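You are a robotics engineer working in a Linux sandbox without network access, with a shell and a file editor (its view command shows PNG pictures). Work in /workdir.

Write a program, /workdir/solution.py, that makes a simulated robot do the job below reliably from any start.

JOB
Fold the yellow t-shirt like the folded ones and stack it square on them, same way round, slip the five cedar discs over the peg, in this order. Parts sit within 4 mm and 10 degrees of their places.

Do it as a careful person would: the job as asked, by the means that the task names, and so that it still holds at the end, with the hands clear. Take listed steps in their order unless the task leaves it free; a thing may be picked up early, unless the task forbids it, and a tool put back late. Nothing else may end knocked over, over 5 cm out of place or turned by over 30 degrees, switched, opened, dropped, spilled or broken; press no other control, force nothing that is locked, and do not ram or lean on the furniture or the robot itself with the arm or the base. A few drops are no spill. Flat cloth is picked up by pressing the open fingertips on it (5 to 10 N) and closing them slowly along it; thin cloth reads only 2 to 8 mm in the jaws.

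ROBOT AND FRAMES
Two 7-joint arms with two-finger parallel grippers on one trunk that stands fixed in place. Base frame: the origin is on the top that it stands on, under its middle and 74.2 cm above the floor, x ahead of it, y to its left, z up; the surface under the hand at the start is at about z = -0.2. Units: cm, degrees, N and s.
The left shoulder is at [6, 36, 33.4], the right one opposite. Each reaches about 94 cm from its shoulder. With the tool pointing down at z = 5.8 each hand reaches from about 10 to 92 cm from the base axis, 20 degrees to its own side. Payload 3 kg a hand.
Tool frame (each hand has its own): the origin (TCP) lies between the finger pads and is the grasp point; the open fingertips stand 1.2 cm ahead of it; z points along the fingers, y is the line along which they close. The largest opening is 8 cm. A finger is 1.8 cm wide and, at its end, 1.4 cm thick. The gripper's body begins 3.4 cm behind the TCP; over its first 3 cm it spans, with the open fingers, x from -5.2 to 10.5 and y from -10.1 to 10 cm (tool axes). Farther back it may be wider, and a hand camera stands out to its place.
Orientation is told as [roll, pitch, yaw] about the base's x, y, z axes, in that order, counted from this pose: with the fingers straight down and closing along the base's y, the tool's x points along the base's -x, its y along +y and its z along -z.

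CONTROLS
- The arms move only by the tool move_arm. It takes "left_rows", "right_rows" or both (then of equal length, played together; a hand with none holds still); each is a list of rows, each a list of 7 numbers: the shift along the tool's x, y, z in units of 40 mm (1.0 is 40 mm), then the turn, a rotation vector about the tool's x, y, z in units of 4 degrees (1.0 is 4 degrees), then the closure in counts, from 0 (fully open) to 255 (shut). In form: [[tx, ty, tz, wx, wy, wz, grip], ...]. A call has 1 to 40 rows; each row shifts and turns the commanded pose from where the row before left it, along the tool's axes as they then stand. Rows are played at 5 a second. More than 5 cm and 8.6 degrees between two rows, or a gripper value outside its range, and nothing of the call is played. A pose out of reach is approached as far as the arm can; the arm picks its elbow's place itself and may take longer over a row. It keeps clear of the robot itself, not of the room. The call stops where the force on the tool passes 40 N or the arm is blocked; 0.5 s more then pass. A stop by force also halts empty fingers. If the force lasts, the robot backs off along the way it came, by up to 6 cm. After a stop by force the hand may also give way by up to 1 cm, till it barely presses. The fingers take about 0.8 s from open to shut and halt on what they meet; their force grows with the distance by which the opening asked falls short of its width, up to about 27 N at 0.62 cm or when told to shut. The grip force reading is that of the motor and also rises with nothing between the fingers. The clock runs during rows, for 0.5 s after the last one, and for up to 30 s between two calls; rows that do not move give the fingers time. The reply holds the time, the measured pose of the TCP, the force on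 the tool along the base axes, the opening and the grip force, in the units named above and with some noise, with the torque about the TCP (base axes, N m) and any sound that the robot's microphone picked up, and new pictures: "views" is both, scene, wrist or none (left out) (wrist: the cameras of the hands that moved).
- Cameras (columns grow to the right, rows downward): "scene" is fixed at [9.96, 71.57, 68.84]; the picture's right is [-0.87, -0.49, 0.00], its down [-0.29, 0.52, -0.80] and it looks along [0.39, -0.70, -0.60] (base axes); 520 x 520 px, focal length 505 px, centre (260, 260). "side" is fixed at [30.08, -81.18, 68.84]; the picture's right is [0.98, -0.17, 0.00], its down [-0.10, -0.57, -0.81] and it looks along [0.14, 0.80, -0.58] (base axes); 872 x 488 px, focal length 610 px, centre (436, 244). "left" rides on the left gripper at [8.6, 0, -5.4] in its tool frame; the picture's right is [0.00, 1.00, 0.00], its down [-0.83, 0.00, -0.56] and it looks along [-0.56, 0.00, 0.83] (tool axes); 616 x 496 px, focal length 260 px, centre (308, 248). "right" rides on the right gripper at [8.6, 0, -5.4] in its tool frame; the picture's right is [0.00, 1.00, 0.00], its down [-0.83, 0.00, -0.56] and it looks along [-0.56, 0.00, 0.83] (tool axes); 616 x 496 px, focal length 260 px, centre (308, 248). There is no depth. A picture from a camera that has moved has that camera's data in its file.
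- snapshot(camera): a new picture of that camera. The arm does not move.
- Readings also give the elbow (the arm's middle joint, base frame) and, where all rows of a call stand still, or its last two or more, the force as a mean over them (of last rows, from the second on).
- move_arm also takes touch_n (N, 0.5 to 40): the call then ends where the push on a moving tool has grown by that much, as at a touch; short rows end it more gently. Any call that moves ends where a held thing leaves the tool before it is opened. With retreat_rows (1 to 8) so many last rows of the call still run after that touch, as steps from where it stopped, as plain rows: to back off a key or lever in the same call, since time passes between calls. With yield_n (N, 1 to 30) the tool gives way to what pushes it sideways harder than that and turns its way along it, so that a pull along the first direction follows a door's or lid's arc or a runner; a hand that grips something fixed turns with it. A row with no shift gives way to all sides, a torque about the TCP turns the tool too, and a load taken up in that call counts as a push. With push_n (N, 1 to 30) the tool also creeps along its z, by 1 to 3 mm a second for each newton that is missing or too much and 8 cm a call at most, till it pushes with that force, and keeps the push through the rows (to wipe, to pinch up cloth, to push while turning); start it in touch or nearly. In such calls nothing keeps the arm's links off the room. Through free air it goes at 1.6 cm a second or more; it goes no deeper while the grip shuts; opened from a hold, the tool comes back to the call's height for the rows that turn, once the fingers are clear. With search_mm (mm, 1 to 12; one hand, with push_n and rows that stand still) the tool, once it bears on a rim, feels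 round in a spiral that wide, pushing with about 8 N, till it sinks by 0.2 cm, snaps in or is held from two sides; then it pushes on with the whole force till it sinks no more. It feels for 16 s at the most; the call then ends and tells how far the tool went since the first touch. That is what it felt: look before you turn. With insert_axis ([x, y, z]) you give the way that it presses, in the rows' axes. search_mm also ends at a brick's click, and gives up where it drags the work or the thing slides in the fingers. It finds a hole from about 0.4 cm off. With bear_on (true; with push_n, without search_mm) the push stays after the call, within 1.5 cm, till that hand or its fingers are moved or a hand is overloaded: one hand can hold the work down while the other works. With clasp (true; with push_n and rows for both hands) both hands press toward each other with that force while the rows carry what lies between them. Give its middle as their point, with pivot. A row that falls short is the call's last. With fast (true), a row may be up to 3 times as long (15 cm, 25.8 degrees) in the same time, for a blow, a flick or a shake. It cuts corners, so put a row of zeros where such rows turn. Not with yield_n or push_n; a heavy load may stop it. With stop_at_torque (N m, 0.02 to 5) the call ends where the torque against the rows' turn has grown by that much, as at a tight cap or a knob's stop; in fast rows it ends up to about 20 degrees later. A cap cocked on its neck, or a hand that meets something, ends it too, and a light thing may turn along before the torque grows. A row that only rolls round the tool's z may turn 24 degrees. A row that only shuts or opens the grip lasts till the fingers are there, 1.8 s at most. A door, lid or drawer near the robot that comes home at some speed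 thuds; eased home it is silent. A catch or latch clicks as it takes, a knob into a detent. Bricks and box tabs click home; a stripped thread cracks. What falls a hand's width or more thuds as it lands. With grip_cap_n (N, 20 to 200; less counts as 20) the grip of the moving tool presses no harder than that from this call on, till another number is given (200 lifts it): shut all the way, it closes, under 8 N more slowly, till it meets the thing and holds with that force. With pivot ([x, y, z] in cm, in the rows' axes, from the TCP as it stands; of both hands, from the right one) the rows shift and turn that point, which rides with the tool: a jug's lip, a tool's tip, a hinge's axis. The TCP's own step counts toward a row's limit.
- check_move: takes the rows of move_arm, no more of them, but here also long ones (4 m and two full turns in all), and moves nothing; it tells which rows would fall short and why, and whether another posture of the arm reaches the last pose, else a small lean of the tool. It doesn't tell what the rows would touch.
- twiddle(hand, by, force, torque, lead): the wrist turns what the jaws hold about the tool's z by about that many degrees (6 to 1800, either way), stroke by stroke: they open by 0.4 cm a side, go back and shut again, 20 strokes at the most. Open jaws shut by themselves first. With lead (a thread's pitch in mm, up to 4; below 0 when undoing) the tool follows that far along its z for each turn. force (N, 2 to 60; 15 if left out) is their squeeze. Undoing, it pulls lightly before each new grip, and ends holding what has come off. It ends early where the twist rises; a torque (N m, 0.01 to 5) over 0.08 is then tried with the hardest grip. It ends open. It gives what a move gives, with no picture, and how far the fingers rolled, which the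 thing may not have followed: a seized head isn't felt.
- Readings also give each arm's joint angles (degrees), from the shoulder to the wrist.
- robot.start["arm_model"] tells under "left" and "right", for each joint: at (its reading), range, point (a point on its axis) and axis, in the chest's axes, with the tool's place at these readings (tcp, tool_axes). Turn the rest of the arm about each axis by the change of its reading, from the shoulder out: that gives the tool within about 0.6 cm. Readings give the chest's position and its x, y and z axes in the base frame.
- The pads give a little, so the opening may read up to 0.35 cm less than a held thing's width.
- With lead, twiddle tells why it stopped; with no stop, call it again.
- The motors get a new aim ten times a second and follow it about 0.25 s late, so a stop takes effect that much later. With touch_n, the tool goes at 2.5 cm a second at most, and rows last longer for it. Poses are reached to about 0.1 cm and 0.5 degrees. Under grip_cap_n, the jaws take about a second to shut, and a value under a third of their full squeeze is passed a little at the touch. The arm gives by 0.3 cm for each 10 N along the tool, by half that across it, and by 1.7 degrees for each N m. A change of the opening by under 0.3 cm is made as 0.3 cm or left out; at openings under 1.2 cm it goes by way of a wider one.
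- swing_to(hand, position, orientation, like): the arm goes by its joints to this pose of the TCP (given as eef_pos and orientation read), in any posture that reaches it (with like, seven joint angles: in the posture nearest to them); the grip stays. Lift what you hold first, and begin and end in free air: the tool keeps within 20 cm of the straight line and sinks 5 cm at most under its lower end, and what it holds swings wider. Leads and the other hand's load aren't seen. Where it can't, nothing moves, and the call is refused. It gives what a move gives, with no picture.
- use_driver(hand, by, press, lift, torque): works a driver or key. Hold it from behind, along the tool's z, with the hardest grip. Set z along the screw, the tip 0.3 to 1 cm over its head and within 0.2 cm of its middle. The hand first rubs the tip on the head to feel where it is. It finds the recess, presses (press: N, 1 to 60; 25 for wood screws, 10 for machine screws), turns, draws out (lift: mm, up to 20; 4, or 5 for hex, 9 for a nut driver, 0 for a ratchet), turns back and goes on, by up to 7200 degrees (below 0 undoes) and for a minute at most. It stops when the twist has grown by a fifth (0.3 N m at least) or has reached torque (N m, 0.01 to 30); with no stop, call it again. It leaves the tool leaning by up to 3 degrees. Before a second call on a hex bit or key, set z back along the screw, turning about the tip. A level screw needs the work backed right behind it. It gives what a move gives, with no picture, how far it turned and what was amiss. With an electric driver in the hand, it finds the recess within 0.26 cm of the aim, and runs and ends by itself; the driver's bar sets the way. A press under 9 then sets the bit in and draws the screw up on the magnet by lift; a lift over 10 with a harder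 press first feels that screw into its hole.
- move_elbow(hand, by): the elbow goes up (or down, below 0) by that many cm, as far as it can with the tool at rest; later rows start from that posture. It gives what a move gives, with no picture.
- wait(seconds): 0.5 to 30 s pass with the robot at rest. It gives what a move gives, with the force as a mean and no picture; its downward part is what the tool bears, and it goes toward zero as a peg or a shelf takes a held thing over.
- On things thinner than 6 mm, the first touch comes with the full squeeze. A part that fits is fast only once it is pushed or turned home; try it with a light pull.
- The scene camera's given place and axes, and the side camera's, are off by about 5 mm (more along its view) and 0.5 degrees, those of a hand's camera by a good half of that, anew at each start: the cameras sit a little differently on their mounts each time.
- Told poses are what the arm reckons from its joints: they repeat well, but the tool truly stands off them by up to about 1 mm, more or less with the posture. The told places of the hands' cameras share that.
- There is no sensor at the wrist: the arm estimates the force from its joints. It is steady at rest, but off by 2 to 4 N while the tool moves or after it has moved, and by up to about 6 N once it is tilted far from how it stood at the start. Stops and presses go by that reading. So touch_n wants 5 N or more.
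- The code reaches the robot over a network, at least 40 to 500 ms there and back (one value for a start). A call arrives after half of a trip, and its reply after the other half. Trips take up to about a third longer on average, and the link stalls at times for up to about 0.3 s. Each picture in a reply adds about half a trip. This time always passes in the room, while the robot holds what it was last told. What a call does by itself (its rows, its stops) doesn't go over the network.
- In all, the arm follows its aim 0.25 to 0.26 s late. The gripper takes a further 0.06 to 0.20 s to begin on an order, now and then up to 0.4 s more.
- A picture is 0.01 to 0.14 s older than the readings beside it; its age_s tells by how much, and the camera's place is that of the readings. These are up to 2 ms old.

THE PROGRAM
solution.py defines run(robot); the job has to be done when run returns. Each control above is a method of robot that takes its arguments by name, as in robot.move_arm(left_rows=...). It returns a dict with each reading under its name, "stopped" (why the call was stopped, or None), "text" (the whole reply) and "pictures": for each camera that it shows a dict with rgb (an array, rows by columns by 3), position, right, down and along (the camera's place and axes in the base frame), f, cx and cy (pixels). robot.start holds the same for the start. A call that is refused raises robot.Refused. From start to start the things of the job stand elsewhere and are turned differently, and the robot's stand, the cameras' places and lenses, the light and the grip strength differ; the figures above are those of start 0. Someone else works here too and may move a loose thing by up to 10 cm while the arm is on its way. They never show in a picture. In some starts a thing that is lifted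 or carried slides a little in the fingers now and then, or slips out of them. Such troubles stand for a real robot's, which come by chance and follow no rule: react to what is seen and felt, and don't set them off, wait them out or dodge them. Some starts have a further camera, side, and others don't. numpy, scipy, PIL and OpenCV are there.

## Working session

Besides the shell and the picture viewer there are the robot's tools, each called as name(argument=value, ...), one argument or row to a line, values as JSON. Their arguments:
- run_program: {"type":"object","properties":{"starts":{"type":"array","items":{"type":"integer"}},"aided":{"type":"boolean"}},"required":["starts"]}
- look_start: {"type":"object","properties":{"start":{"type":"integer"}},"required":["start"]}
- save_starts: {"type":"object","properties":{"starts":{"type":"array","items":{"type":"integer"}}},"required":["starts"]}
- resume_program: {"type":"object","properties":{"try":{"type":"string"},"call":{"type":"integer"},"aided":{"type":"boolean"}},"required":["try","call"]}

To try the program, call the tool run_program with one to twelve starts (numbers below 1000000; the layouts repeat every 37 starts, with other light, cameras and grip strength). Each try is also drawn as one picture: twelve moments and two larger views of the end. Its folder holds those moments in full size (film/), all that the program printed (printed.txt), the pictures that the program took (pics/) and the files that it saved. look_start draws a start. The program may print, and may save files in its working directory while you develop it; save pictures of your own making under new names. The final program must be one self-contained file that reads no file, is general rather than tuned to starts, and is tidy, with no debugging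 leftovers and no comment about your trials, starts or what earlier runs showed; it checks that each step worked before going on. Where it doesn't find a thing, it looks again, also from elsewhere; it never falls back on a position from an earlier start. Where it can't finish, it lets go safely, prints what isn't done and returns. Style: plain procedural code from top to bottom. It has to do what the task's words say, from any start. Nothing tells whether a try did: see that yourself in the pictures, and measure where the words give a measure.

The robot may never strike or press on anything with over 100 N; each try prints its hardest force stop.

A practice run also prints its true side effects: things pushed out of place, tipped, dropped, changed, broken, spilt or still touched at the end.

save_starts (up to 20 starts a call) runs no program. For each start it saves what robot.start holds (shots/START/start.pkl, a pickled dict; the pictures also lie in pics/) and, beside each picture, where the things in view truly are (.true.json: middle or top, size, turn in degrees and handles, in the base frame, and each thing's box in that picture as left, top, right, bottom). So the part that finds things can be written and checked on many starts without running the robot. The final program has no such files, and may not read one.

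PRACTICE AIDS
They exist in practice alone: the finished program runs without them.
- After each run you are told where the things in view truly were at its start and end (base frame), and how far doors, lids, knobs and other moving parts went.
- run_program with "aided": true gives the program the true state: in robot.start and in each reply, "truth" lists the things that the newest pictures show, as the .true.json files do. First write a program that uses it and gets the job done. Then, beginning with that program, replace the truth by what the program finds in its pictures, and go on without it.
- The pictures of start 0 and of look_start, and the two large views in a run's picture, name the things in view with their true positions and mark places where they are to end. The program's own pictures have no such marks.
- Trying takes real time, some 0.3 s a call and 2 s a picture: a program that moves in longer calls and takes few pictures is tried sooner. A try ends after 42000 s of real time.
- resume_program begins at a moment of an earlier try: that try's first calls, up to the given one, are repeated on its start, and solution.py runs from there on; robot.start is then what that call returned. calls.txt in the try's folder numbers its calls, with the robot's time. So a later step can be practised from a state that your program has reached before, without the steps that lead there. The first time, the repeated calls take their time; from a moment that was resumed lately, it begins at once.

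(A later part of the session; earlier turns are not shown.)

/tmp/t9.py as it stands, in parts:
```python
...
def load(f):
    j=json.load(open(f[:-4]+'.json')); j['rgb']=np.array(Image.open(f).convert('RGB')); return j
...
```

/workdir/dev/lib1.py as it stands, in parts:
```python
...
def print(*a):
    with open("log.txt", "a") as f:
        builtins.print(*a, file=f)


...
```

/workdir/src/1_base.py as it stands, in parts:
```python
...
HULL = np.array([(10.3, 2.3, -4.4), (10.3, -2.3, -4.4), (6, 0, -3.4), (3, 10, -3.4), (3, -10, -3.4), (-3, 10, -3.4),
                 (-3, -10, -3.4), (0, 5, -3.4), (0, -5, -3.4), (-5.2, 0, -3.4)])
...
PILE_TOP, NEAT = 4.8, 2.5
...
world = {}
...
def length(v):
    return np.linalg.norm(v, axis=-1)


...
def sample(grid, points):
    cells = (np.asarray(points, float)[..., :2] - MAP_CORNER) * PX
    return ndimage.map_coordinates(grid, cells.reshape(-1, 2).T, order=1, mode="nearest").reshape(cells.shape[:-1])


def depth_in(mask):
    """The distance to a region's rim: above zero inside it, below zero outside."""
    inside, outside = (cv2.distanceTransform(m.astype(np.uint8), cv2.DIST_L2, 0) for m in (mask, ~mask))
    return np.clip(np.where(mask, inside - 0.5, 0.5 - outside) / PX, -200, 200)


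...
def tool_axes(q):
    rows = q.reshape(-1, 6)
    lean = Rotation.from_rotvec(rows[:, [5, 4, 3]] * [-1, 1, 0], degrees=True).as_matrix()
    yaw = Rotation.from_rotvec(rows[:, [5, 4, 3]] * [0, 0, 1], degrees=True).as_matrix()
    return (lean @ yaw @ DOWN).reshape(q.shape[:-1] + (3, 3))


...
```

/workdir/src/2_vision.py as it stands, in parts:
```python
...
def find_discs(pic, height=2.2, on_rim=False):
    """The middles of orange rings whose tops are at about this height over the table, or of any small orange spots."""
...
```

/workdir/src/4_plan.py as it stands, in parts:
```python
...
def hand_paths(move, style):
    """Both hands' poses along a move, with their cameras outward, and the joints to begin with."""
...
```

View /workdir/view/a505.jpg

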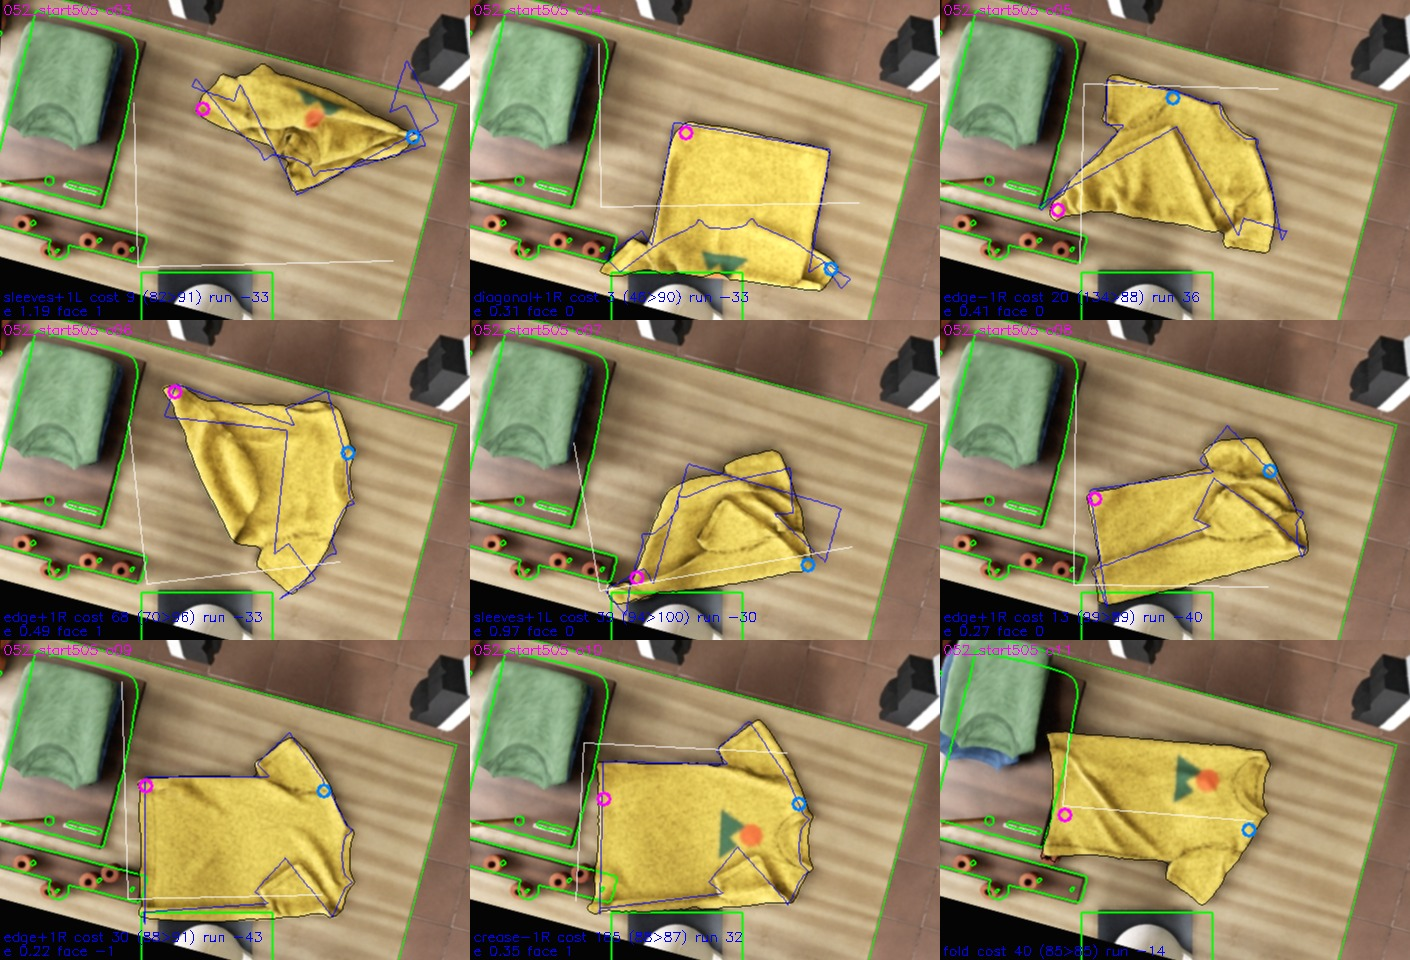

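```bash
cd /workdir && sed -n 175,400p src/4_plan.py; grep -n "obstacles\|\"bare\"\|\"free\"" src/*.py | cut -c1-200; cat /tmp/t38.py /tmp/t46.py; cat /tmp/t9.py
```

```text
def hanging(held, points):
    """Where points of the shirt hang below two held ones: along their line, and down from it."""
    along, down = np.moveaxis(into(frame_at(held.mean(0), heading(held[0] - held[1])), points), -1, 0)
    return np.stack([along, abs(down) - 1], -1)


def later_moves(hold, following, frames):
    """What comes after laying the shirt down in these frames: the next pinch, or the last two folds."""
    def landed(points):
        return out_of(frames, hanging(held_points(hold), points))

    if following:
        return [move_of(*[span_of(landed(held_points(following)))] * 2, twist=0.3 * (following[0] != "crease"))]
    return [side_move(landed(held_points(hold) * (-1, 1)), -frames[..., 2, :]),
            pile_move(landed(cross_ends() + (0, SHIRT_LENGTH / 2)) - (0, 2))]


def plan_lay(hold, following, begun=None):
    """The move that lays the shirt down from a hold so that the following one can be taken, face up if that is a crease.

    begun is the planned pinch. Without it, only the way down from the top is judged."""
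    held = held_points(hold)
    shape, flat = hanging(held, SHIRT_RIM[::2]), length(held[0] - held[1])
    pinched = flat + 2 * (hold[0] == "crease") if begun is None else begun["start"][3]
    drop, width = shape[:, 1].max() + 1, max(flat, pinched) + STRETCH
    slack = min(width - pinched + 1, np.inf if hold[0] == "sleeves" else 7)
    ways = [1, -1] if following and following[0] != "crease" else [np.sign(unit(heading(held[0] - held[1]) + 90) @ (DOT - held[0]))]

    def move_to(lay):
        move = hanging_move(lay if begun is None else begun["start"], lay, drop, slack=slack, twist=hold[0] != "crease")
        return dict(move, profile=move["profile"][move["profile"][:, 0] >= (begun is None)])

    def faults(x):
        frames, run = lay_frame(x[:, :5]), abs(x[:, 4:5])
        moves = [move_to(x[:, :5])] + later_moves(hold, following, frames)
        line = np.linspace((-0.5, 0), (0.5, 0), 7)
        swept = np.hstack([out_of(frames, across * line) + share * run[..., None] * frames[:, 2:]
                           for share, across in ((0, width), (0.5, 24), (1, min(width, 36)))])
        return np.hstack([off_bare_table(out_of(frames, shape)), np.maximum(0, 2 - sample(world["bare"], swept)), (run - drop - 4) / 2.5]
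                         + [faults_of(move, style) for move, style in zip(moves, np.split(x[:, 5:], len(moves), 1))])

    plans, own, (usual, low, high, _) = [], slice(5, 5 + STYLE.shape[1]), np.tile(STYLE, 2 if following else 3)
    for way in sorted(ways):
        lays = placements(shape, width, way * (drop + np.array([4, -2])), 240)
        runs = sorted(way * np.array([0.75 * drop + 2, drop + 6]))
        guesses = np.c_[lays, np.tile(usual, (len(lays), 1))]
        if begun is not None:
            guesses[:, own] = begun["style"]
        plans.append(best_of(faults, guesses, np.r_[-20, -90, 0, width, runs[0], low], np.r_[100, 40, 180, width, runs[1], high]))
        if plans[0][0] < 15:
            break
    cost, x = min(plans, key=lambda plan: plan[0])
    return dict(move_to(x[:5]), style=x[own], cost=cost)


def cost_from(hold, limit):
    """The cost of the cheapest chain of moves from a hold to the pile, or limit if none is cheaper."""
    if hold is None:
        return 0
    best = limit
    for following in holds_after(hold) if limit > MOVE_COST * (STEPS.index(hold[0]) + 1) else []:
        left = best - MOVE_COST - 8
        rest = cost_from(following, left)
        if rest < left:
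            if (hold, following) not in world["lay_costs"]:
                world["lay_costs"][hold, following] = plan_lay(hold, following)["cost"]
            best = min(best, MOVE_COST + rest + world["lay_costs"][hold, following])
    return best


def too_costly():
    """The cost from which a plan isn't worth trying. It is higher where even the last folds are cramped."""
    return 8 * MOVE_COST + min(cost_from(("crease", side, order), np.inf) for side in (1, -1) for order in (1, -1))


def wariness(hand, spot):
    """A cost for the times that a hand has gone for this spot in vain."""
    return 15 * sum(other == hand and length(q[:2] - spot) < 5 for other, q in world["tried"]) ** 2


def best_move(offers):
    """The first move of the cheapest chain to the pile. An offer is a cost, a hold and where to pinch for it."""
    best, limit = None, too_costly()
    offers = [(cost + sum(map(wariness, HANDS, spots)), hold, plan_pinch(hold, spots)) for cost, hold, spots in offers]
    for cost, hold, begun in sorted(offers, key=lambda offer: offer[0] + MOVE_COST * STEPS.index(offer[1][0]) + offer[2]["cost"]):
        for following in holds_after(hold):
            left = limit - cost - begun["cost"] - 5
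            rest = cost_from(following, left)
            if rest < left:
                move = plan_lay(hold, following, begun)
                if cost + move["cost"] + rest < limit:
                    best, limit = dict(move, hold=hold), cost + move["cost"] + rest
    return best


def pinch_spot(shirt, lie, point):
    """Where to pinch a corner of the shirt, with room for the fingers, and how far that is from where it should be."""
    ring = unit(np.arange(0, 360, 10))
    expected, within = on_table(lie, [point, point + unit(heading((in_shirt(point + 2.5 * ring) > 0) @ ring))])
    found = shirt["outline"][np.argmin(length(shirt["outline"] - (expected + 4 * (expected - within))))]
    spot = inside_corner(shirt, found)
    return np.r_[spot, max(length(found - expected), length(spot - found) - 1.5 - world["missed"])]


def crease_spots(shirt, lie, ends):
    """Where to pinch the two ends of a crease, and how far that is from where they should be."""
    steps, spots = np.arange(-4, 8, 0.2), []
    for end in ends:
        line = on_table(lie, end + steps[:, None] * unit(heading(ends.mean(0) - end)))
        first = np.argmax((sample(shirt["depth"], line) > 1.2 + world["missed"] / 2) & (sample(world["free"], line) > 2.4))
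        spots.append(np.r_[line[first], abs(steps[first])])
    return np.array(spots)


def holds_on(shirt, lie):
    """The holds that the shirt offers in this lie."""
    face, offers = face_of(lie, shirt), []
    for step, side, order in itertools.product(STEPS, (1, -1), (1, -1)):
        held = held_points((step, side, order))
        if step == "sleeves" and side < 0:
            continue
        if step == "crease" and (face != 1 or past_crease(lie, held).max() > -3 or sleeve_on_top(shirt, lie, side)):
            continue
        spots = crease_spots(shirt, lie, held) if step == "crease" else np.array([pinch_spot(shirt, lie, point) for point in held])
        misses = spots[:, 2] / np.where(abs(held[:, 0]) == SLEEVE[0], 2.2, 1)
        if misses.max() < 3.9 and all(lies_single(lie, point) for point in held):
            cost = 4 * sum(np.maximum(0, misses - 1) ** 2)
            offers += [(cost + 20 * (up > face), (step, side * up, order), spots[:, :2]) for up in ([face] if face else [1, -1])]
    return offers


def holds_by_tips(shirt):
    """Where the shirt's lie isn't known, two far-apart corners are taken to be the ends of its sleeves."""
    pairs = [(60 * (blunt_a + blunt_b) + 50 - length(a - b), np.array([a, b]))
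             for (blunt_a, a, _), (blunt_b, b, _) in itertools.permutations(tips_of(shirt)[:6], 2) if length(a - b) > 33]
    return [(cost, ("sleeves", 1, 1), spots) for cost, spots in sorted(pairs, key=lambda found: found[0])[:6]]


def plan_trail(hand):
    """Stops along which one hand trails the hanging shirt out, away from the pile, so that both its ends can be pinched."""
    shape = np.array([[-24, 0], [-10, 5], [-10, -5], [5, 9], [5, -9], [14, 7], [14, -7], [22, 6], [22, -6]])
    lays = placements(shape, 0, [48, 48, 40, 25, 8], 500)
    frames, run, yaw = lay_frame(lays), lays[:, 4:], lays[:, 2] + 180 * (hand == "left")
    lifted = raised(pose(hand), max(0, world["table_z"] + 30 - pose(hand)[2]))
    high, low = (place(hand, frames[:, 0] + along * frames[:, 1], world["table_z"] + height, yaw, -10 * unit(yaw))
                 for along, height in ((14 + run / 4, 37 + run[:, 0] / 3), (14 - 0.75 * run, LAY_Z)))
    paths = np.hstack([np.linspace(lifted, high, 6, axis=1), np.linspace(high, low, 5, axis=1)])
    faults = rehearse({hand: paths}, {hand: np.array(reading(hand, "joint angles"))})
    costs = length(np.hstack([faults, off_bare_table(out_of(frames, shape)), np.sqrt(2 * (48 - run))])) ** 2
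    costs += sum(pinch_cost(out_of(frames, [(22, aside), (-22, aside)])) for aside in (-5, 5)) / 2
    return [{hand: q} for q in paths[np.argmin(costs), [0, 5, -1]]]
src/1_base.py:209:    for depth, top in world["obstacles"].values():
src/2_vision.py:104:    printed = tidied(mask, cv2.MORPH_DILATE, 5) & lit & (abs(tint) > 0.15) & (world["free"] > 1) & (rgb.max(-1) > 50)
src/2_vision.py:207:    world["obstacles"].update(low=(depth_in(things), 3.0), pile=(depth_in(stack) + 1.2, PILE_TOP + 1.5))
src/2_vision.py:232:    room, heights = np.minimum(world["free"], -shirt["depth"]), []
src/3_model.py:92:    off = length(CELLS - aim) + 5 * np.maximum(0, 2.8 - world["free"]) + 20 * (shirt["depth"] < 0.7)
src/4_plan.py:83:    footing = np.minimum(sample(world["bare"], fingers), sample(world["on_table"], fingers) + 1).min(0)
src/4_plan.py:140:    room = np.minimum(sample(world["bare"], points), sample(world["on_table"], points) - 1)
src/4_plan.py:215:        return np.hstack([off_bare_table(out_of(frames, shape)), np.maximum(0, 2 - sample(world["bare"], swept)), (run - drop - 4) / 2.5]
src/4_plan.py:286:        first = np.argmax((sample(shirt["depth"], line) > 1.2 + world["missed"] / 2) & (sample(world["free"], line) > 2.4))
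src/6_discs.py:45:                 and length(disc - pic["position"][:2]) < 28 and sample(world["obstacles"]["pile"][0], disc) < 0]
src/6_discs.py:203:        world["obstacles"][name] = (world["obstacles"][name][0], top)
src/6_discs.py:205:    spot, failed, count, worked = bare_spot(world["free"]), [], 0, True
src/7_run.py:6:    world.update(robot=robot, reply=robot.start, gap=dict.fromkeys(HANDS, 8), table_z=0.0, obstacles={}, lay_costs={},
exec(open('/workdir/dev/tchain.py').read().split("\nif __name__")[0])
for x in sys.argv[1:]:
    r,s,n=x.split(':'); d='/workdir/runs/%s_start%s'%(r,s)
    world.update(pickle.load(open(d+'/world.pkl','rb')),tried=[],creases=0,missed=0); world['lay_costs']={}
    sh=find_shirt(pickle.load(open(d+'/o%02d.pkl'%int(n),'rb'))[0])
    m=next_move(sh,['sleeves','diagonal','edge']); o=pickle.load(open(d+'/m%02d.pkl'%int(n),'rb'))
    print(x,o['hold'],round(o['cost']),o['lay'].round(),'->',m and (m['hold'],round(m['cost']),m['lay'].round(),why(m)),flush=True)
exec(open('/tmp/t44.py').read().split("if sys.argv[1]=='body'")[0]); exec('new=balls_of'+open('/tmp/t44.py').read().split('new=balls_of')[1].split('for k in sorted(W)')[0])
KINDS = ['Llim', 'Lreach', 'Lpole', 'Lself', 'Lbent', 'Lhand', 'Rlim', 'Rreach', 'Rpole', 'Rself', 'Rbent', 'Rhand', 'arms', 'Ltip', 'Rtip']
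def why(m,style):
    f=faults_of(m,style)[:-16].reshape(15,-1); r=np.where(f<.85,3-2*f,np.where(f<4.15,(4.75-f)/3,(5.95-f)/9))
    return '[%d] '%(f**2).sum()+' '.join('%s%.1f@%d'%(k,x.min(),x.argmin()) for k,x in zip(KINDS,r) if x.min()<1.0)
if __name__=='__main__':
 for k in map(int,sys.argv[1:]):
    for balls_of in (old,new):
        world.update(pickle.load(open(W[k],'rb')),lay_costs={},missed=0,tried=[])
        P=[(plan_lay(("crease",s,w),None),("crease",s,w)) for s in (1,-1) for w in (1,-1)]
        m,h=min(P,key=lambda p:p[0]['cost']); L=[with_style(x) for x in later_moves(h,None,lay_frame(m['lay']))]
        print(k,balls_of.__name__[:3],[int(p[0]['cost']) for p in P],m['lay'].round().tolist(),why(m,m['style']),*[why(x,x['style']) for x in L],flush=True)
import sys,re,glob,pickle,os,json,numpy as np
from PIL import Image
exec(''.join(open(f).read() for f in sorted(glob.glob('/workdir/src/*.py'))))
def load(f):
    j=json.load(open(f[:-4]+'.json')); j['rgb']=np.array(Image.open(f).convert('RGB')); return j
if __name__=='__main__':
    print(sorted(glob.glob('runs/041_start442/pics/*'))[:6]); print(open(sorted(glob.glob('runs/041_start442/pics/*right.json'))[3]).read())
```

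```bash
cd /workdir && cat src/2_vision.py
```

```text
# ---------------------------------------------------------------- seeing

def eye_pose(hand, spot, height, yaw, tilt=0.0):
    """The pose with the hand's camera over a spot, looking down, or by tilt degrees ahead."""
    q = place(hand, spot, world["table_z"] + height, yaw, unit(yaw) * (34.2 - tilt))
    q[..., :3] -= tool_axes(q) @ CAMERA
    return q


def picture(hand):
    pic = world["robot"].snapshot(camera=hand)["pictures"][hand]
    return dict(pic, position=pic["position"] + measured_axes(hand) @ world["camera_shift"][hand])


def seen_at(pic, points):
    """The colours that a hand's picture shows at these points, and whether it sees them past its open fingers."""
    rays = points - pic["position"]
    ahead = np.maximum(rays @ np.asarray(pic["along"]), 1e-3)
    right, down = rays @ np.asarray(pic["right"]) / ahead, rays @ np.asarray(pic["down"]) / ahead
    col, row = pic["cx"] + pic["f"] * right - 0.5, pic["cy"] + pic["f"] * down - 0.5
    smooth = cv2.GaussianBlur(pic["rgb"].astype(np.float32), (0, 0), 0.7)
    rgb = cv2.remap(smooth, col.astype(np.float32), row.astype(np.float32), cv2.INTER_LINEAR) + 4
    seen = (col > 1) & (col < smooth.shape[1] - 2) & (row > 1) & (down < 0.7) & ((down < 0.26) | (abs(right) < 0.3))
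    return rgb, seen


def top_view(pic, height):
    return seen_at(pic, np.dstack([CELLS, np.full(CELLS.shape[:2], world["table_z"] + height)]))


def redness(rgb):
    return (rgb[..., 0] - rgb[..., 1]) / np.maximum(rgb[..., 0], rgb[..., 1])


def yellowness(rgb):
    return 1 - rgb[..., 2] / rgb[..., 1] - 1.3 * abs(redness(rgb))


def tidied(mask, operation, size):
    kernel = cv2.getStructuringElement(cv2.MORPH_ELLIPSE, (int(size * PX) | 1,) * 2)
    return cv2.morphologyEx(mask.astype(np.uint8), operation, kernel) > 0


def largest(mask):
    labels, count = ndimage.label(mask)
    return labels == 1 + np.argmax(np.bincount(labels.ravel())[1:]) if count else mask


def area(mask):
    return mask.sum() / PX ** 2


def outline_of(mask):
    contours = cv2.findContours(mask.astype(np.uint8), cv2.RETR_EXTERNAL, cv2.CHAIN_APPROX_NONE)[0]
    return resample(MAP_CORNER + max(contours, key=len)[:, 0, ::-1] / PX, 0.7)


def box_of(outline, angle):
    """The rectangle that an outline follows best, as a frame (x within 45 degrees of angle) and its size."""
    angles = angle + np.arange(-45, 45, 0.5)
    spans = [np.percentile(outline @ unit(angles + turn).T, [7, 93], axis=0) for turn in (0, 90)]
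    best = np.argmin(np.diff(spans[0], axis=0) * np.diff(spans[1], axis=0))
    frame = frame_at((0, 0), angles[best])
    low, high = into(frame, outline).min(0), into(frame, outline).max(0)
    return frame_at(out_of(frame, (low + high) / 2), angles[best]), high - low


def find_pile(pic):
    """The top folded shirt: a frame whose x runs from its collar to its fold, and its size."""
    rgb, seen = top_view(pic, 4.2)
    green = -redness(rgb)
    bright = seen & (rgb[..., 1] > 0.4 * np.percentile(rgb[..., 1][seen], 80)) & (rgb[..., 1] > 0.9 * rgb[..., 2])
    level = (np.percentile(green[bright], 40) + np.sort(green[bright])[-150 * PX ** 2:].min()) / 2
    labels = ndimage.label(tidied(bright & (green > level), cv2.MORPH_OPEN, 0.8))[0]
    patches = 1 + np.flatnonzero(np.bincount(labels.ravel())[1:] > 200 * PX ** 2)
    for label in sorted(patches, key=lambda patch: -green[labels == patch].mean()):
        mask = ndimage.binary_fill_holes(labels == label)
        frame, size = box_of(outline_of(mask), 0)
        if size[0] < size[1]:
            frame, size = box_of(outline_of(mask), heading(frame[2]))
        if size[0] < 30 and area(mask) > 0.7 * size.prod():
            along = into(frame, CELLS[mask])[:, 0]
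            if np.sum(along > size[0] / 2 - 2) < np.sum(along < 2 - size[0] / 2):
                frame = frame_at(frame[0], heading(-frame[1]))
            return {"frame": frame, "size": size, "mask": mask, "level": level, "whole": seen[tidied(mask, cv2.MORPH_DILATE, 2)].all()}
    return None


def find_shirt(pic, height=0.5):
    """The yellow shirt as seen from above, with the place of the red dot of its print if that shows."""
    rgb, seen = top_view(pic, height)
    yellow = yellowness(rgb)
    lit = seen & (world["on_table"] > -4) & (rgb[..., 1] > 25)
    if area(lit) < 150:
        return None
    cloth = np.sort(yellow[lit])[-100 * PX ** 2]
    if cloth < max(np.percentile(yellow[lit], 30), 0) + 0.22:
        return None
    wood = np.median(yellow[lit & (yellow < cloth - 0.2)]).clip(0)
    mask = tidied(lit & (yellow > (cloth + wood) / 2), cv2.MORPH_OPEN, 0.6)
    tint = redness(rgb) - np.median(redness(rgb)[lit])
    printed = tidied(mask, cv2.MORPH_DILATE, 5) & lit & (abs(tint) > 0.15) & (world["free"] > 1) & (rgb.max(-1) > 50)
    printed &= (tint < 0) | (rgb[..., 0] > 0.7 * np.median(rgb[..., 0][lit]))
    mask = ndimage.binary_fill_holes(largest(tidied(mask | tidied(printed, cv2.MORPH_OPEN, 0.6), cv2.MORPH_CLOSE, 1.4)))
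    if area(mask) < 100:
        return None
    red = (redness(rgb) - np.median(redness(rgb)[mask])) * (mask & (rgb[..., 0] > 0.75 * np.median(rgb[..., 0][mask])))
    labels = ndimage.label(tidied(red > max(0.14, red.max() / 2), cv2.MORPH_OPEN, 1.2))[0]
    dot = (labels > 0) & (labels == labels.flat[np.argmax(cv2.blur(red - yellow, (2 * PX, 2 * PX)) + 9 * (labels > 0))])
    return {"mask": mask, "depth": depth_in(mask), "outline": outline_of(mask), "rgb": rgb,
            "dot": CELLS[dot].mean(0) if area(dot) > 3 else None,
            "whole": seen[tidied(mask, cv2.MORPH_DILATE, 1)].all()}


def flap_edge(shirt, frame, low, high):
    """How dark the darkest thin line in a rectangle of the plain cloth is. Over 1, it is taken for the edge of a flap."""
    rgb, mask = shirt["rgb"], shirt["mask"]
    tint = redness(rgb) - np.median(redness(rgb)[mask])
    printed = mask & (abs(tint) > 0.13) & ((tint < 0) | (rgb[..., 0] > 0.75 * np.median(rgb[..., 0][mask])))
    plain = (shirt["depth"] > 0.6) & ~tidied(tidied(printed, cv2.MORPH_OPEN, 1), cv2.MORPH_DILATE, 1.2)
    shade = np.where(plain, np.log(rgb).mean(-1), np.nan)
    strokes = np.array([out_of(frame_at((0, 0), angle), grid_of(np.linspace(-2, 2, 7), (-0.5, 0, 0.5))) for angle in range(0, 180, 15)])
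    middles = out_of(frame, grid_of(*np.linspace(low, high, 50).T))
    darkness = np.median(sample(shade, middles[:, :, None, None, None] + strokes) @ (0.5, -1, 0.5), -1)
    grain = np.nanmedian(abs(shade[3:] - shade[:-3]))
    return np.nan_to_num(darkness).max() / (2.8 * grain + 0.034)


def ring_of(grid, radius):
    """A map's values on a circle round each cell."""
    return np.array([np.roll(grid, shift, (0, 1)) for shift in np.round(unit(np.arange(0, 360, 30)) * radius * PX).astype(int)])


def peaks_of(score, least):
    peaks = (score == ndimage.maximum_filter(score, 3 * PX)) & (score > least)
    spots = []
    for peak, top in sorted(zip(CELLS[peaks].tolist(), score[peaks]), key=lambda found: -found[1]):
        weights = np.maximum(0, score - top / 2) * (length(CELLS - peak) < 1.2)
        spots.append(np.average(CELLS.reshape(-1, 2), axis=0, weights=weights.ravel()))
    return spots


def find_peg(pic, near, within):
    """The peg, from a picture taken about straight above it: a spot of pale wood with the brown board all round.

    The board's label can look much the same, so a spot where the peg is expected counts before all others."""
    rgb, seen = top_view(pic, near[2] - world["table_z"])
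    pale = np.log(cv2.GaussianBlur(np.maximum(2 * rgb[..., 1] - rgb[..., 2], 4), (0, 0), 0.15 * PX))
    score = (pale - ring_of(pale, 1.6).max(0)) * (seen & (rgb[..., 2] < 0.85 * rgb[..., 0]))
    for radius in (2, within):
        spots = peaks_of(score * (length(CELLS - near[:2]) < radius), 0.2)
        if spots:
            return np.r_[spots[0], near[2]]
    return None


def find_discs(pic, height=2.2, on_rim=False):
    """The middles of orange rings whose tops are at about this height over the table, or of any small orange spots."""
    rgb, seen = top_view(pic, height)
    orange = cv2.GaussianBlur(rgb[..., 0] - rgb[..., 1], (0, 0), 0.12 * PX) * seen
    ring, around = np.sort(ring_of(orange, 1.2), axis=0), np.sort(ring_of(orange, DISC_RADIUS + 0.9), axis=0)
    score = np.minimum(ring[1] - orange, 1.3 * (ring[1] - around[6])) / (abs(ring[6]) + 15)
    if on_rim:
        spot = cv2.GaussianBlur(orange, (0, 0), 0.8 * PX)
        score = 1.25 * (spot - around[10]) / (abs(spot) + 15) * ring_of(seen, 3).all(0)
    return peaks_of(score * (world["on_table"] > 0), 0.25)


def find_edge(pic, middle, angle, reach):
    """The table's edge that lies toward angle from a spot: its outward normal and its offset along that."""
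    best = (-np.inf, None, None)
    offsets = np.arange(8, 60, 0.5)
    for normal in angle + np.arange(-8, 8.1, 1):
        points = out_of(frame_at(middle, normal), grid_of(offsets, np.arange(-reach, reach)))
        rgb, seen = seen_at(pic, np.dstack([points, np.full(points.shape[:2], world["table_z"])]))
        wood = np.minimum(yellowness(rgb), 0.15) + 0.1 * np.log(rgb[..., 1])
        drop = np.where(seen[:-3] & seen[3:], np.clip(wood[:-3] - wood[3:], -0.3, 0.3), 0).mean(1)
        drop = ndimage.gaussian_filter1d(drop, 1)
        if drop.max() > best[0]:
            best = (drop.max(), unit(normal), middle @ unit(normal) + offsets[np.argmax(drop)] + 0.75)
    return best[1:]


def map_table(pics):
    """Note where the table ends, which part of it is bare, and the middle of the room for folding."""
    pile = world["pile"]["frame"]
    far, far_at = find_edge(pics["right"], out_of(pile, (-5, -40)), heading(pile[1]), 22)
    side, side_at = find_edge(pics["right"], out_of(pile, (-8, -40)), heading(far) - 90, 20)
    world["on_table"] = np.minimum(far_at - CELLS @ far, side_at - CELLS @ side).astype(np.float32)
    world["work"] = frame_at(np.linalg.solve([far, side], [far_at - 20, (side_at + pile[0] @ side + 10) / 2]), heading(far))
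    views = {hand: top_view(pic, 0.5) for hand, pic in pics.items()}
    nearer = length(CELLS - pics["left"]["position"][:2]) < length(CELLS - pics["right"]["position"][:2]) + 20
    things = np.zeros(CELLS.shape[:2], bool)
    for hand, share in (("left", nearer), ("right", ~(nearer & views["left"][1]))):
        rgb, seen = views[hand]
        seen, brown = seen & (world["on_table"] > 1.5), redness(rgb) + rgb[..., 2] / rgb[..., 1] / 2
        things |= seen & share & (brown > np.median(brown[seen]) + 0.08) & (rgb[..., 0] > 35)
    labels = ndimage.label(tidied(things, cv2.MORPH_OPEN, 1.0))[0]
    things = (labels > 0) & (np.bincount(labels.ravel())[labels] > 25 * PX ** 2)
    stack = tidied(world["pile"]["mask"], cv2.MORPH_DILATE, 1.5)
    bare = ~(things | tidied(stack, cv2.MORPH_DILATE, 3))
    for x, y, radius, foot, top in POSTS:
        bare &= (CELLS[..., 0] > x + min(radius, 9)) | (abs(CELLS[..., 1] - y) > radius)
    world.update(bare=depth_in(bare), free=np.minimum(depth_in(bare), world["on_table"]))
    world["obstacles"].update(low=(depth_in(things), 3.0), pile=(depth_in(stack) + 1.2, PILE_TOP + 1.5))


def bare_spot(room):
    """A pose of the right hand just over the table, where there is room and both hands reach."""
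    room = np.minimum(room, 13) - 0.05 * length(CELLS - world["peg"][:2])
    spots = CELLS[::PX, ::PX][((room > 1) & (CELLS[..., 1] < world["peg"][1]))[::PX, ::PX]]
    poses = {hand: place(hand, spots, world["table_z"] + 3.2, heading(spots - SHOULDER[hand][:2]) + 2 * MID_YAW[hand]) for hand in HANDS}
    return poses["right"][np.argmax(sample(room, spots) + 5 * np.minimum(leeway("right", poses["right"]), 4)
                                    + 0.5 * np.minimum(leeway("left", poses["left"]), 4))]


def feel_height(q):
    """The height of what the right hand's fingertips meet under a pose, or nan."""
    look_from({"left": rest_pose("left"), "right": raised(q, 14)})
    for _ in range(4 * go({"right": q}, gap=3)):
        if touch_down("right", raised(q, -4.5)):
            grip(["right"], [3] * 5, push_n=9)
        if reading("right", "ft_force")[2] > 5.5:
            return pose("right")[2] - TIP
    return np.nan


def feel_table(shirt):
    """Find the table's height by touch. It counts once two spots agree."""
    room, heights = np.minimum(world["free"], -shirt["depth"]), []
    for _ in range(4):
        q = bare_spot(room)
        room = np.where(length(CELLS - q[:2]) < 8, 0, room)
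        heights.append(feel_height(q))
        for earlier in heights[:-1]:
            if abs(earlier - heights[-1]) < 0.3:
                world["table_z"] = earlier
                return True
    return False


def look_from(stop):
    """Bring the hands to these poses and open the fingers out of the cameras' view."""
    bring(stop)
    if any(world["gap"][hand] < 8 for hand in stop):
        grip(stop, [8])


def view_from_above(hand, spot, height, tilt, aside=()):
    """A hand's picture from over a spot. It faces the table's far edge, unless the arm has more room otherwise."""
    poses = eye_pose(hand, spot, height, heading(world["work"][1]) + np.array([0, 30, -30, 60, -60, 90, -90, 130, 180]), tilt)
    look_from({hand: poses[np.argmax(np.minimum(leeway(hand, poses), 3))], **{other: rest_pose(other) for other in aside}})
    return picture(hand)


def survey():
    """Find the pile, the peg, the table's edges and height, and the room to work in."""
    for spot, beside in [((48, 12), (6, 0)), ((55, 28), (8, 3)), ((45, -8), (8, -3)), ((35, 20), (3, 0)), ((60, 5), (7, 0))]:
        look_from({"left": eye_pose("left", spot, 52, 0, 8), "right": eye_pose("right", np.add(spot, (0, -50)), 50, 0, 8)})
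        pile = find_pile(picture("left"))
        if pile is None:
            continue
        ahead = frame_at(pile["frame"][0], wrap(4 * heading(pile["frame"][1])) / 4)
        before_pile = out_of(ahead, np.subtract((-pile["size"][0] / 2, 0), beside))
        look_from({"left": eye_pose("left", before_pile, 48, heading(ahead[1]), 12),
                   "right": eye_pose("right", out_of(ahead, (-2, -46)), 52, heading(ahead[1]), 10)})
        pics = {hand: picture(hand) for hand in HANDS}
        pile, peg = find_pile(pics["left"]), find_peg(pics["left"], np.r_[before_pile, PEG_TOP], 9)
        if pile is None or peg is None or length(pile["frame"][0] - ahead[0]) > 12:
            continue
        world.update(pile=pile, peg=peg)
        map_table(pics)
        shirt = find_shirt(pics["right"]) or look_at_shirt()
        if shirt and feel_table(shirt) and look_at_pile():
            world["peg"][2] = world["table_z"] + PEG_TOP
            map_table(pics)
            return True
    return False


def over_pile():
    return view_from_above("left", world["pile"]["frame"][0], 44, 8, ["right"])


def look_at_pile():
    pile = find_pile(over_pile())
    if pile and pile["whole"]:
        world["pile"] = pile
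    return pile is world["pile"]


def look_at_shirt():
    """See the whole shirt from above with the right hand's camera, from several places if need be."""
    shirt = None
    for spot in out_of(world["work"], [(0, 0), (0, 25), (-12, -15), (10, -10)]):
        if shirt:
            spot = (shirt["outline"].min(0) + shirt["outline"].max(0)) / 2
        shirt = find_shirt(view_from_above("right", spot, 50, 10, ["left"]))
        if shirt and shirt["whole"]:
            break
    return shirt
```

```bash
cd /workdir && cat > /tmp/t50.py <<'E'
exec(open('/tmp/t9.py').read().split("if __name__")[0])
def dense(p,n=6):
    t=np.arange(0,len(p)-1+1e-9,1/n); return np.stack([np.interp(t,np.arange(len(p)),c) for c in p.T],1)
rows=[]
for d in sorted(glob.glob('/workdir/runs/04[1256]_*')+glob.glob('/workdir/runs/05[02]_*')):
    if not os.path.exists(d+'/world.pkl'): continue
    world.update(pickle.load(open(d+'/world.pkl','rb')))
    D=depth_in(world['pile']['mask'])
    for f in sorted(glob.glob(d+'/m*.pkl')):
        m=pickle.load(open(f,'rb'))
        if m.get('tuck'): continue
        m.setdefault('tuck',False)
        try: p=dense(hand_paths(m,m['style'])[0]['left'])
        except Exception as e: continue
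        hull=p[:,None,:3]+HULL@np.swapaxes(tool_axes(p),-1,-2)
        out=-sample(D,hull); up=hull[...,2]-world['table_z']-PILE_TOP
        r=np.maximum(out,up); i=np.unravel_index(r.argmin(),r.shape)
        rows.append((round(r.min(),1),f[14:],m.get('hold'),round(m['cost']),'out %.1f up %.1f at %.1f pt %d'%(out[i],up[i],i[0]/6,i[1])))
        if f.endswith('505/m10.pkl'):
            print(np.round(hand_paths(m,m['style'])[0]['left'][-8:],1)); print(np.round(np.c_[out[::6,:2],up[::6,:2],out[::6,3:7],up[::6,3:7]][-8:],1)); print(world['pile']['frame'],world['pile']['size'],world['table_z'])
rows.sort(key=lambda r:r[0]); print(len(rows))
for r in rows[:22]: print(*r)
E
python3 /tmp/t50.py; sed -n 64,69p runs/052_start505/log.txt | cut -c1-250
```

```text
[[ 18.7 -15.8  30.2 -92.9  -0.3  10.8]
 [ 20.  -15.8  24.1 -92.9  -0.3   9.7]
 [ 32.6 -16.5  14.8 -92.9  -0.5   5.2]
 [ 45.2 -17.1   5.4 -92.9  -0.7   0.6]
 [ 47.1 -17.2   3.9 -92.9  -0.7   0.6]
 [ 49.  -17.3   2.4 -92.9  -0.7   0.6]
 [ 50.  -17.4   5.9 -92.9  -0.7   0.6]
 [ 50.9 -17.4   9.4 -92.9  -0.7   0.6]]
[[20.3 24.7 28.2 28.1 11.6 31.6 13.  32.3 28.7 28.4 29.8 29.5]
 [19.1 23.5 22.3 22.2 10.4 30.3 11.8 31.1 22.6 22.4 23.7 23.4]
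 [ 7.4 11.6 13.8 13.8 -1.6 17.7  2.6 19.  13.6 13.3 14.1 13.8]
 [-5.1 -0.5  5.3  5.3 -4.7  5.2  1.2  7.3  4.5  4.2  4.6  4.3]
 [-6.9 -2.4  3.8  3.8 -4.9  3.4  0.9  5.7  3.   2.7  3.1  2.8]
 [-6.6 -4.3  2.3  2.3 -3.1  1.7  0.7  4.4  1.5  1.2  1.6  1.3]
 [-6.3 -5.2  5.8  5.8 -2.2  0.9  0.9  3.8  5.   4.7  5.1  4.8]
 [-6.  -6.2  9.3  9.3 -1.3  0.1  1.1  3.3  8.5  8.2  8.6  8.3]]
[[52.39815423 -9.91351408]
 [ 0.97029573 -0.2419219 ]
 [ 0.2419219   0.97029573]] [21.84293997 18.45916326] -0.37
671
1.3 052_start495/m05.pkl ('edge', 1, -1) 282 out -0.2 up 1.3 at 2.0 pt 3
1.3 052_start505/m06.pkl ('edge', 1, -1) 68 out 0.0 up 1.3 at 2.0 pt 4
1.3 052_start505/m10.pkl ('crease', -1, -1) 185 out -0.3 up 1.3 at 14.0 pt 8
1.4 052_start505/m11.pkl None 40 out 1.4 up 1.3 at 2.0 pt 3
1.4 052_start505/m32.pkl ('crease', -1, -1) 132 out -0.3 up 1.4 at 14.0 pt 3
1.5 041_start24/m06.pkl ('crease', -1, -1) 141 out 1.3 up 1.5 at 13.3 pt 3
1.5 041_start436/m08.pkl ('crease', 1, 1) 85 out -1.7 up 1.5 at 14.0 pt 5
1.5 041_start443/m08.pkl ('crease', 1, 1) 40 out 1.5 up 1.4 at 14.0 pt 7
1.5 041_start445/m08.pkl ('crease', 1, 1) 89 out -3.4 up 1.5 at 14.0 pt 2
1.5 045_start466/m06.pkl ('crease', 1, 1) 61 out -0.7 up 1.5 at 14.0 pt 7
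1.5 045_start466/m07.pkl None 34 out 1.5 up 1.3 at 2.0 pt 3
1.5 046_start472/m06.pkl ('crease', -1, -1) 40 out 1.5 up 1.5 at 13.7 pt 1
1.5 046_start472/m15.pkl ('crease', -1, -1) 36 out 1.4 up 1.5 at 13.7 pt 1
1.5 046_start473/m17.pkl ('crease', -1, -1) 119 out 0.8 up 1.5 at 14.0 pt 7
1.5 052_start495/m06.pkl ('crease', -1, -1) 71 out 1.5 up 1.5 at 13.5 pt 2
1.5 052_start509/m05.pkl ('edge', -1, -1) 18 out 1.4 up 1.5 at 12.5 pt 1
1.6 041_start14/m10.pkl ('edge', -1, -1) 42 out 1.6 up 1.5 at 13.7 pt 1
1.6 041_start14/m11.pkl ('crease', -1, -1) 262 out 1.1 up 1.6 at 14.0 pt 1
1.7 042_start450/m03.pkl ('sleeves', 1, 1) 8 out 1.7 up 1.6 at 13.5 pt 0
1.7 045_start461/m03.pkl ('sleeves', 1, 1) 13 out 1.6 up 1.7 at 13.7 pt 0
1.7 050_start487/m03.pkl ('sleeves', 1, 1) 3 out 1.7 up 1.7 at 13.3 pt 0
1.7 052_start507/m11.pkl None 3 out 1.7 up 1.7 at 2.7 pt 0
[495.0 3449]  MOVE crease-1R cost 185 (88>87) run 32 Lhand0.1@14 arms0.9@8 Ltip0.9@14 [0, -22, 12, 1, -1, -18, 0, 0, 2, 16, 17, 12, 0, 0, 0, 0]
[495.0 3458]    swung r [7, 0, -8, 0, -1, 0, 1]  
[524.2 3583]    closed [0.35, 0.35]
[524.2 3583]    pinch True [('left', 0.35, 26.5, 1.7, 7.2), ('right', 0.35, 34.9, 1.6, 6.9)]
[528.6 3651]    stretched to 41.3 of 41.4 [[-0.2, -1.6, -0.3], [0.5, 1.8, 0.9]]
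[544.7 3841] look o11 area 1096 whole None
```

```bash
cd /workdir && cp -r src /tmp/src_052 && cat dev/ed.py && cat > /tmp/t51.py <<'E'
exec(open('/tmp/t9.py').read().split("if __name__")[0])
import time
for d in sorted(glob.glob('/workdir/runs/052_*'))[:12]:
    world.update(pickle.load(open(d+'/world.pkl','rb')))
    out=[]
    for f in sorted(glob.glob(d+'/o*.pkl'))[:14:2]:
        pic=pickle.load(open(f,'rb'))[0]; t=time.time(); D=find_discs(pic); out+=[x for x in D]
    cl=[]
    for x in out:
        for c in cl:
            if length(c[0]-x)<1.5: c[1]+=1; break
        else: cl.append([x,1])
    print(d[-3:],len(sorted(glob.glob(d+'/o*.pkl'))[:14:2]),[(np.round(c[0]).astype(int).tolist(),c[1]) for c in sorted(cl,key=lambda c:c[0][1])],'%.2f'%(time.time()-t))
E
python3 /tmp/t51.py; cat /tmp/t44.py | head -30
```

```text
import glob
def rep(old,new,n=1):
    hits=[f for f in glob.glob('/workdir/src/*.py')+['/workdir/dev/tail.py'] if old in open(f).read()]
    assert hits,('NOT FOUND',old[:80])
    tot=sum(open(f).read().count(old) for f in hits); assert n is None or tot==n,('COUNT',tot,old[:80])
    for f in hits:
        s=open(f).read(); open(f,'w').write(s.replace(old,new))
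def fn(name,new):
    "replace a whole top-level function"
    for f in glob.glob('/workdir/src/*.py'):
        s=open(f).read(); i=s.find('\ndef %s('%name)
        if i>=0:
            j=s.find('\n\n\n',i+1); j=len(s)-1 if j<0 else j
            open(f,'w').write(s[:i+1]+new.strip('\n')+s[j:] if new else s[:i-2]+s[j:]); return
    raise Exception('no fn '+name)
492 5 [([69, -40], 1), ([61, -23], 1), ([30, -4], 2), ([28, -2], 2), ([27, 8], 3), ([26, 15], 4), ([24, 27], 1)] 0.12
493 5 [([17, -5], 5), ([16, 1], 5), ([14, 8], 4), ([13, 14], 4)] 0.11
495 5 [([7, -15], 4), ([8, -9], 4), ([11, -4], 5), ([13, 3], 5)] 0.11
496 7 [([15, -9], 7), ([17, 0], 5), ([22, 7], 7), ([24, 13], 7)] 0.12
498 6 [([20, -9], 6), ([16, -4], 6), ([13, 2], 6), ([9, 7], 6), ([6, 13], 2)] 0.13
505 7 [([20, -20], 4), ([23, -18], 1), ([28, -17], 1), ([22, -13], 7), ([20, -6], 7), ([25, -1], 7), ([28, 9], 1), ([70, 19], 1)] 0.13
507 7 [([30, -21], 2), ([32, -20], 2), ([34, -17], 1), ([28, -12], 7), ([29, -5], 7), ([26, 2], 7)] 0.12
509 5 [([13, -15], 5), ([14, -8], 5), ([16, 0], 5), ([20, 4], 1), ([19, 5], 4), ([19, 10], 1)] 0.12
510 6 [([24, -3], 5), ([25, 6], 6), ([17, 12], 5), ([21, 20], 6), ([17, 27], 1)] 0.11
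519 5 [([43, -34], 1), ([15, -8], 4), ([19, -1], 4), ([21, 8], 5), ([23, 14], 4), ([25, 20], 1)] 0.10
522 7 [([18, 1], 7), ([22, 7], 7), ([25, 20], 7)] 0.11
523 7 [([24, 6], 7), ([25, 17], 7), ([27, 24], 7), ([29, 30], 7)] 0.11
exec(open('/tmp/t9.py').read().split("if __name__")[0])
import ast,time
if sys.argv[1]=='body':
  for f in sorted(glob.glob('runs/04[0-6]_start*/log.txt')+glob.glob('runs/050_start*/log.txt')):
    last=None
    for l in open(f):
        js=re.findall(r'(\[\[[-\d, ]+\], \[[-\d, ]+\]\])',l)
        if js and re.search("body|itself|own",l) and 'remark' in l:
            J=ast.literal_eval(js[0]); o=[]
            for h,j in zip(HANDS,J):
                b=balls_of(h,np.array(j,float)); x,y,z,r=b.T; g=np.hypot(x+POLE_LEAN*z,y)-r-np.interp(z,(6,14),(6,4.2)); o.append('%.1f@%d self %.1f'%(g.min(),g.argmin(),gap_between(b[:8],b[13:])))
            if o!=last: print(f[6:17],re.search(r"(left|right) hand",l).group(1),re.search(r"(meet|near) ([^;)]*)",l).group(2),o)
            last=o
  sys.exit()
new=balls_of
def old(hand,joints):
    m=out_of(links(hand,joints)[...,BALLS[:,0].astype(int),:,:],BALLS[:,None,1:4])[...,0,:]; return np.concatenate([m,0*m[...,:1]+BALLS[:,4:]],-1)
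W={}
for f in sorted(glob.glob('runs/04[0-6]_start*/world.pkl')+glob.glob('runs/050_start*/world.pkl')):
    if '045_start462' not in f: W[int(re.search(r'start(\d+)',f).group(1))%37]=f
for k in sorted(W)[14:][int(sys.argv[1])::2]:
    o=[]
    for balls_of in (new,):
        world.update(pickle.load(open(W[k],'rb')),lay_costs={},missed=0,tried=[])
        c=[cost_from(("crease",s,w),np.inf)-40 for s in (1,-1) for w in (1,-1)]
        o.append('%s chain %.0f'%(np.round(c).astype(int).tolist(),cost_from(("sleeves",1,1),900)-160))
    print(k,*o,sep=' | ',flush=True)
```

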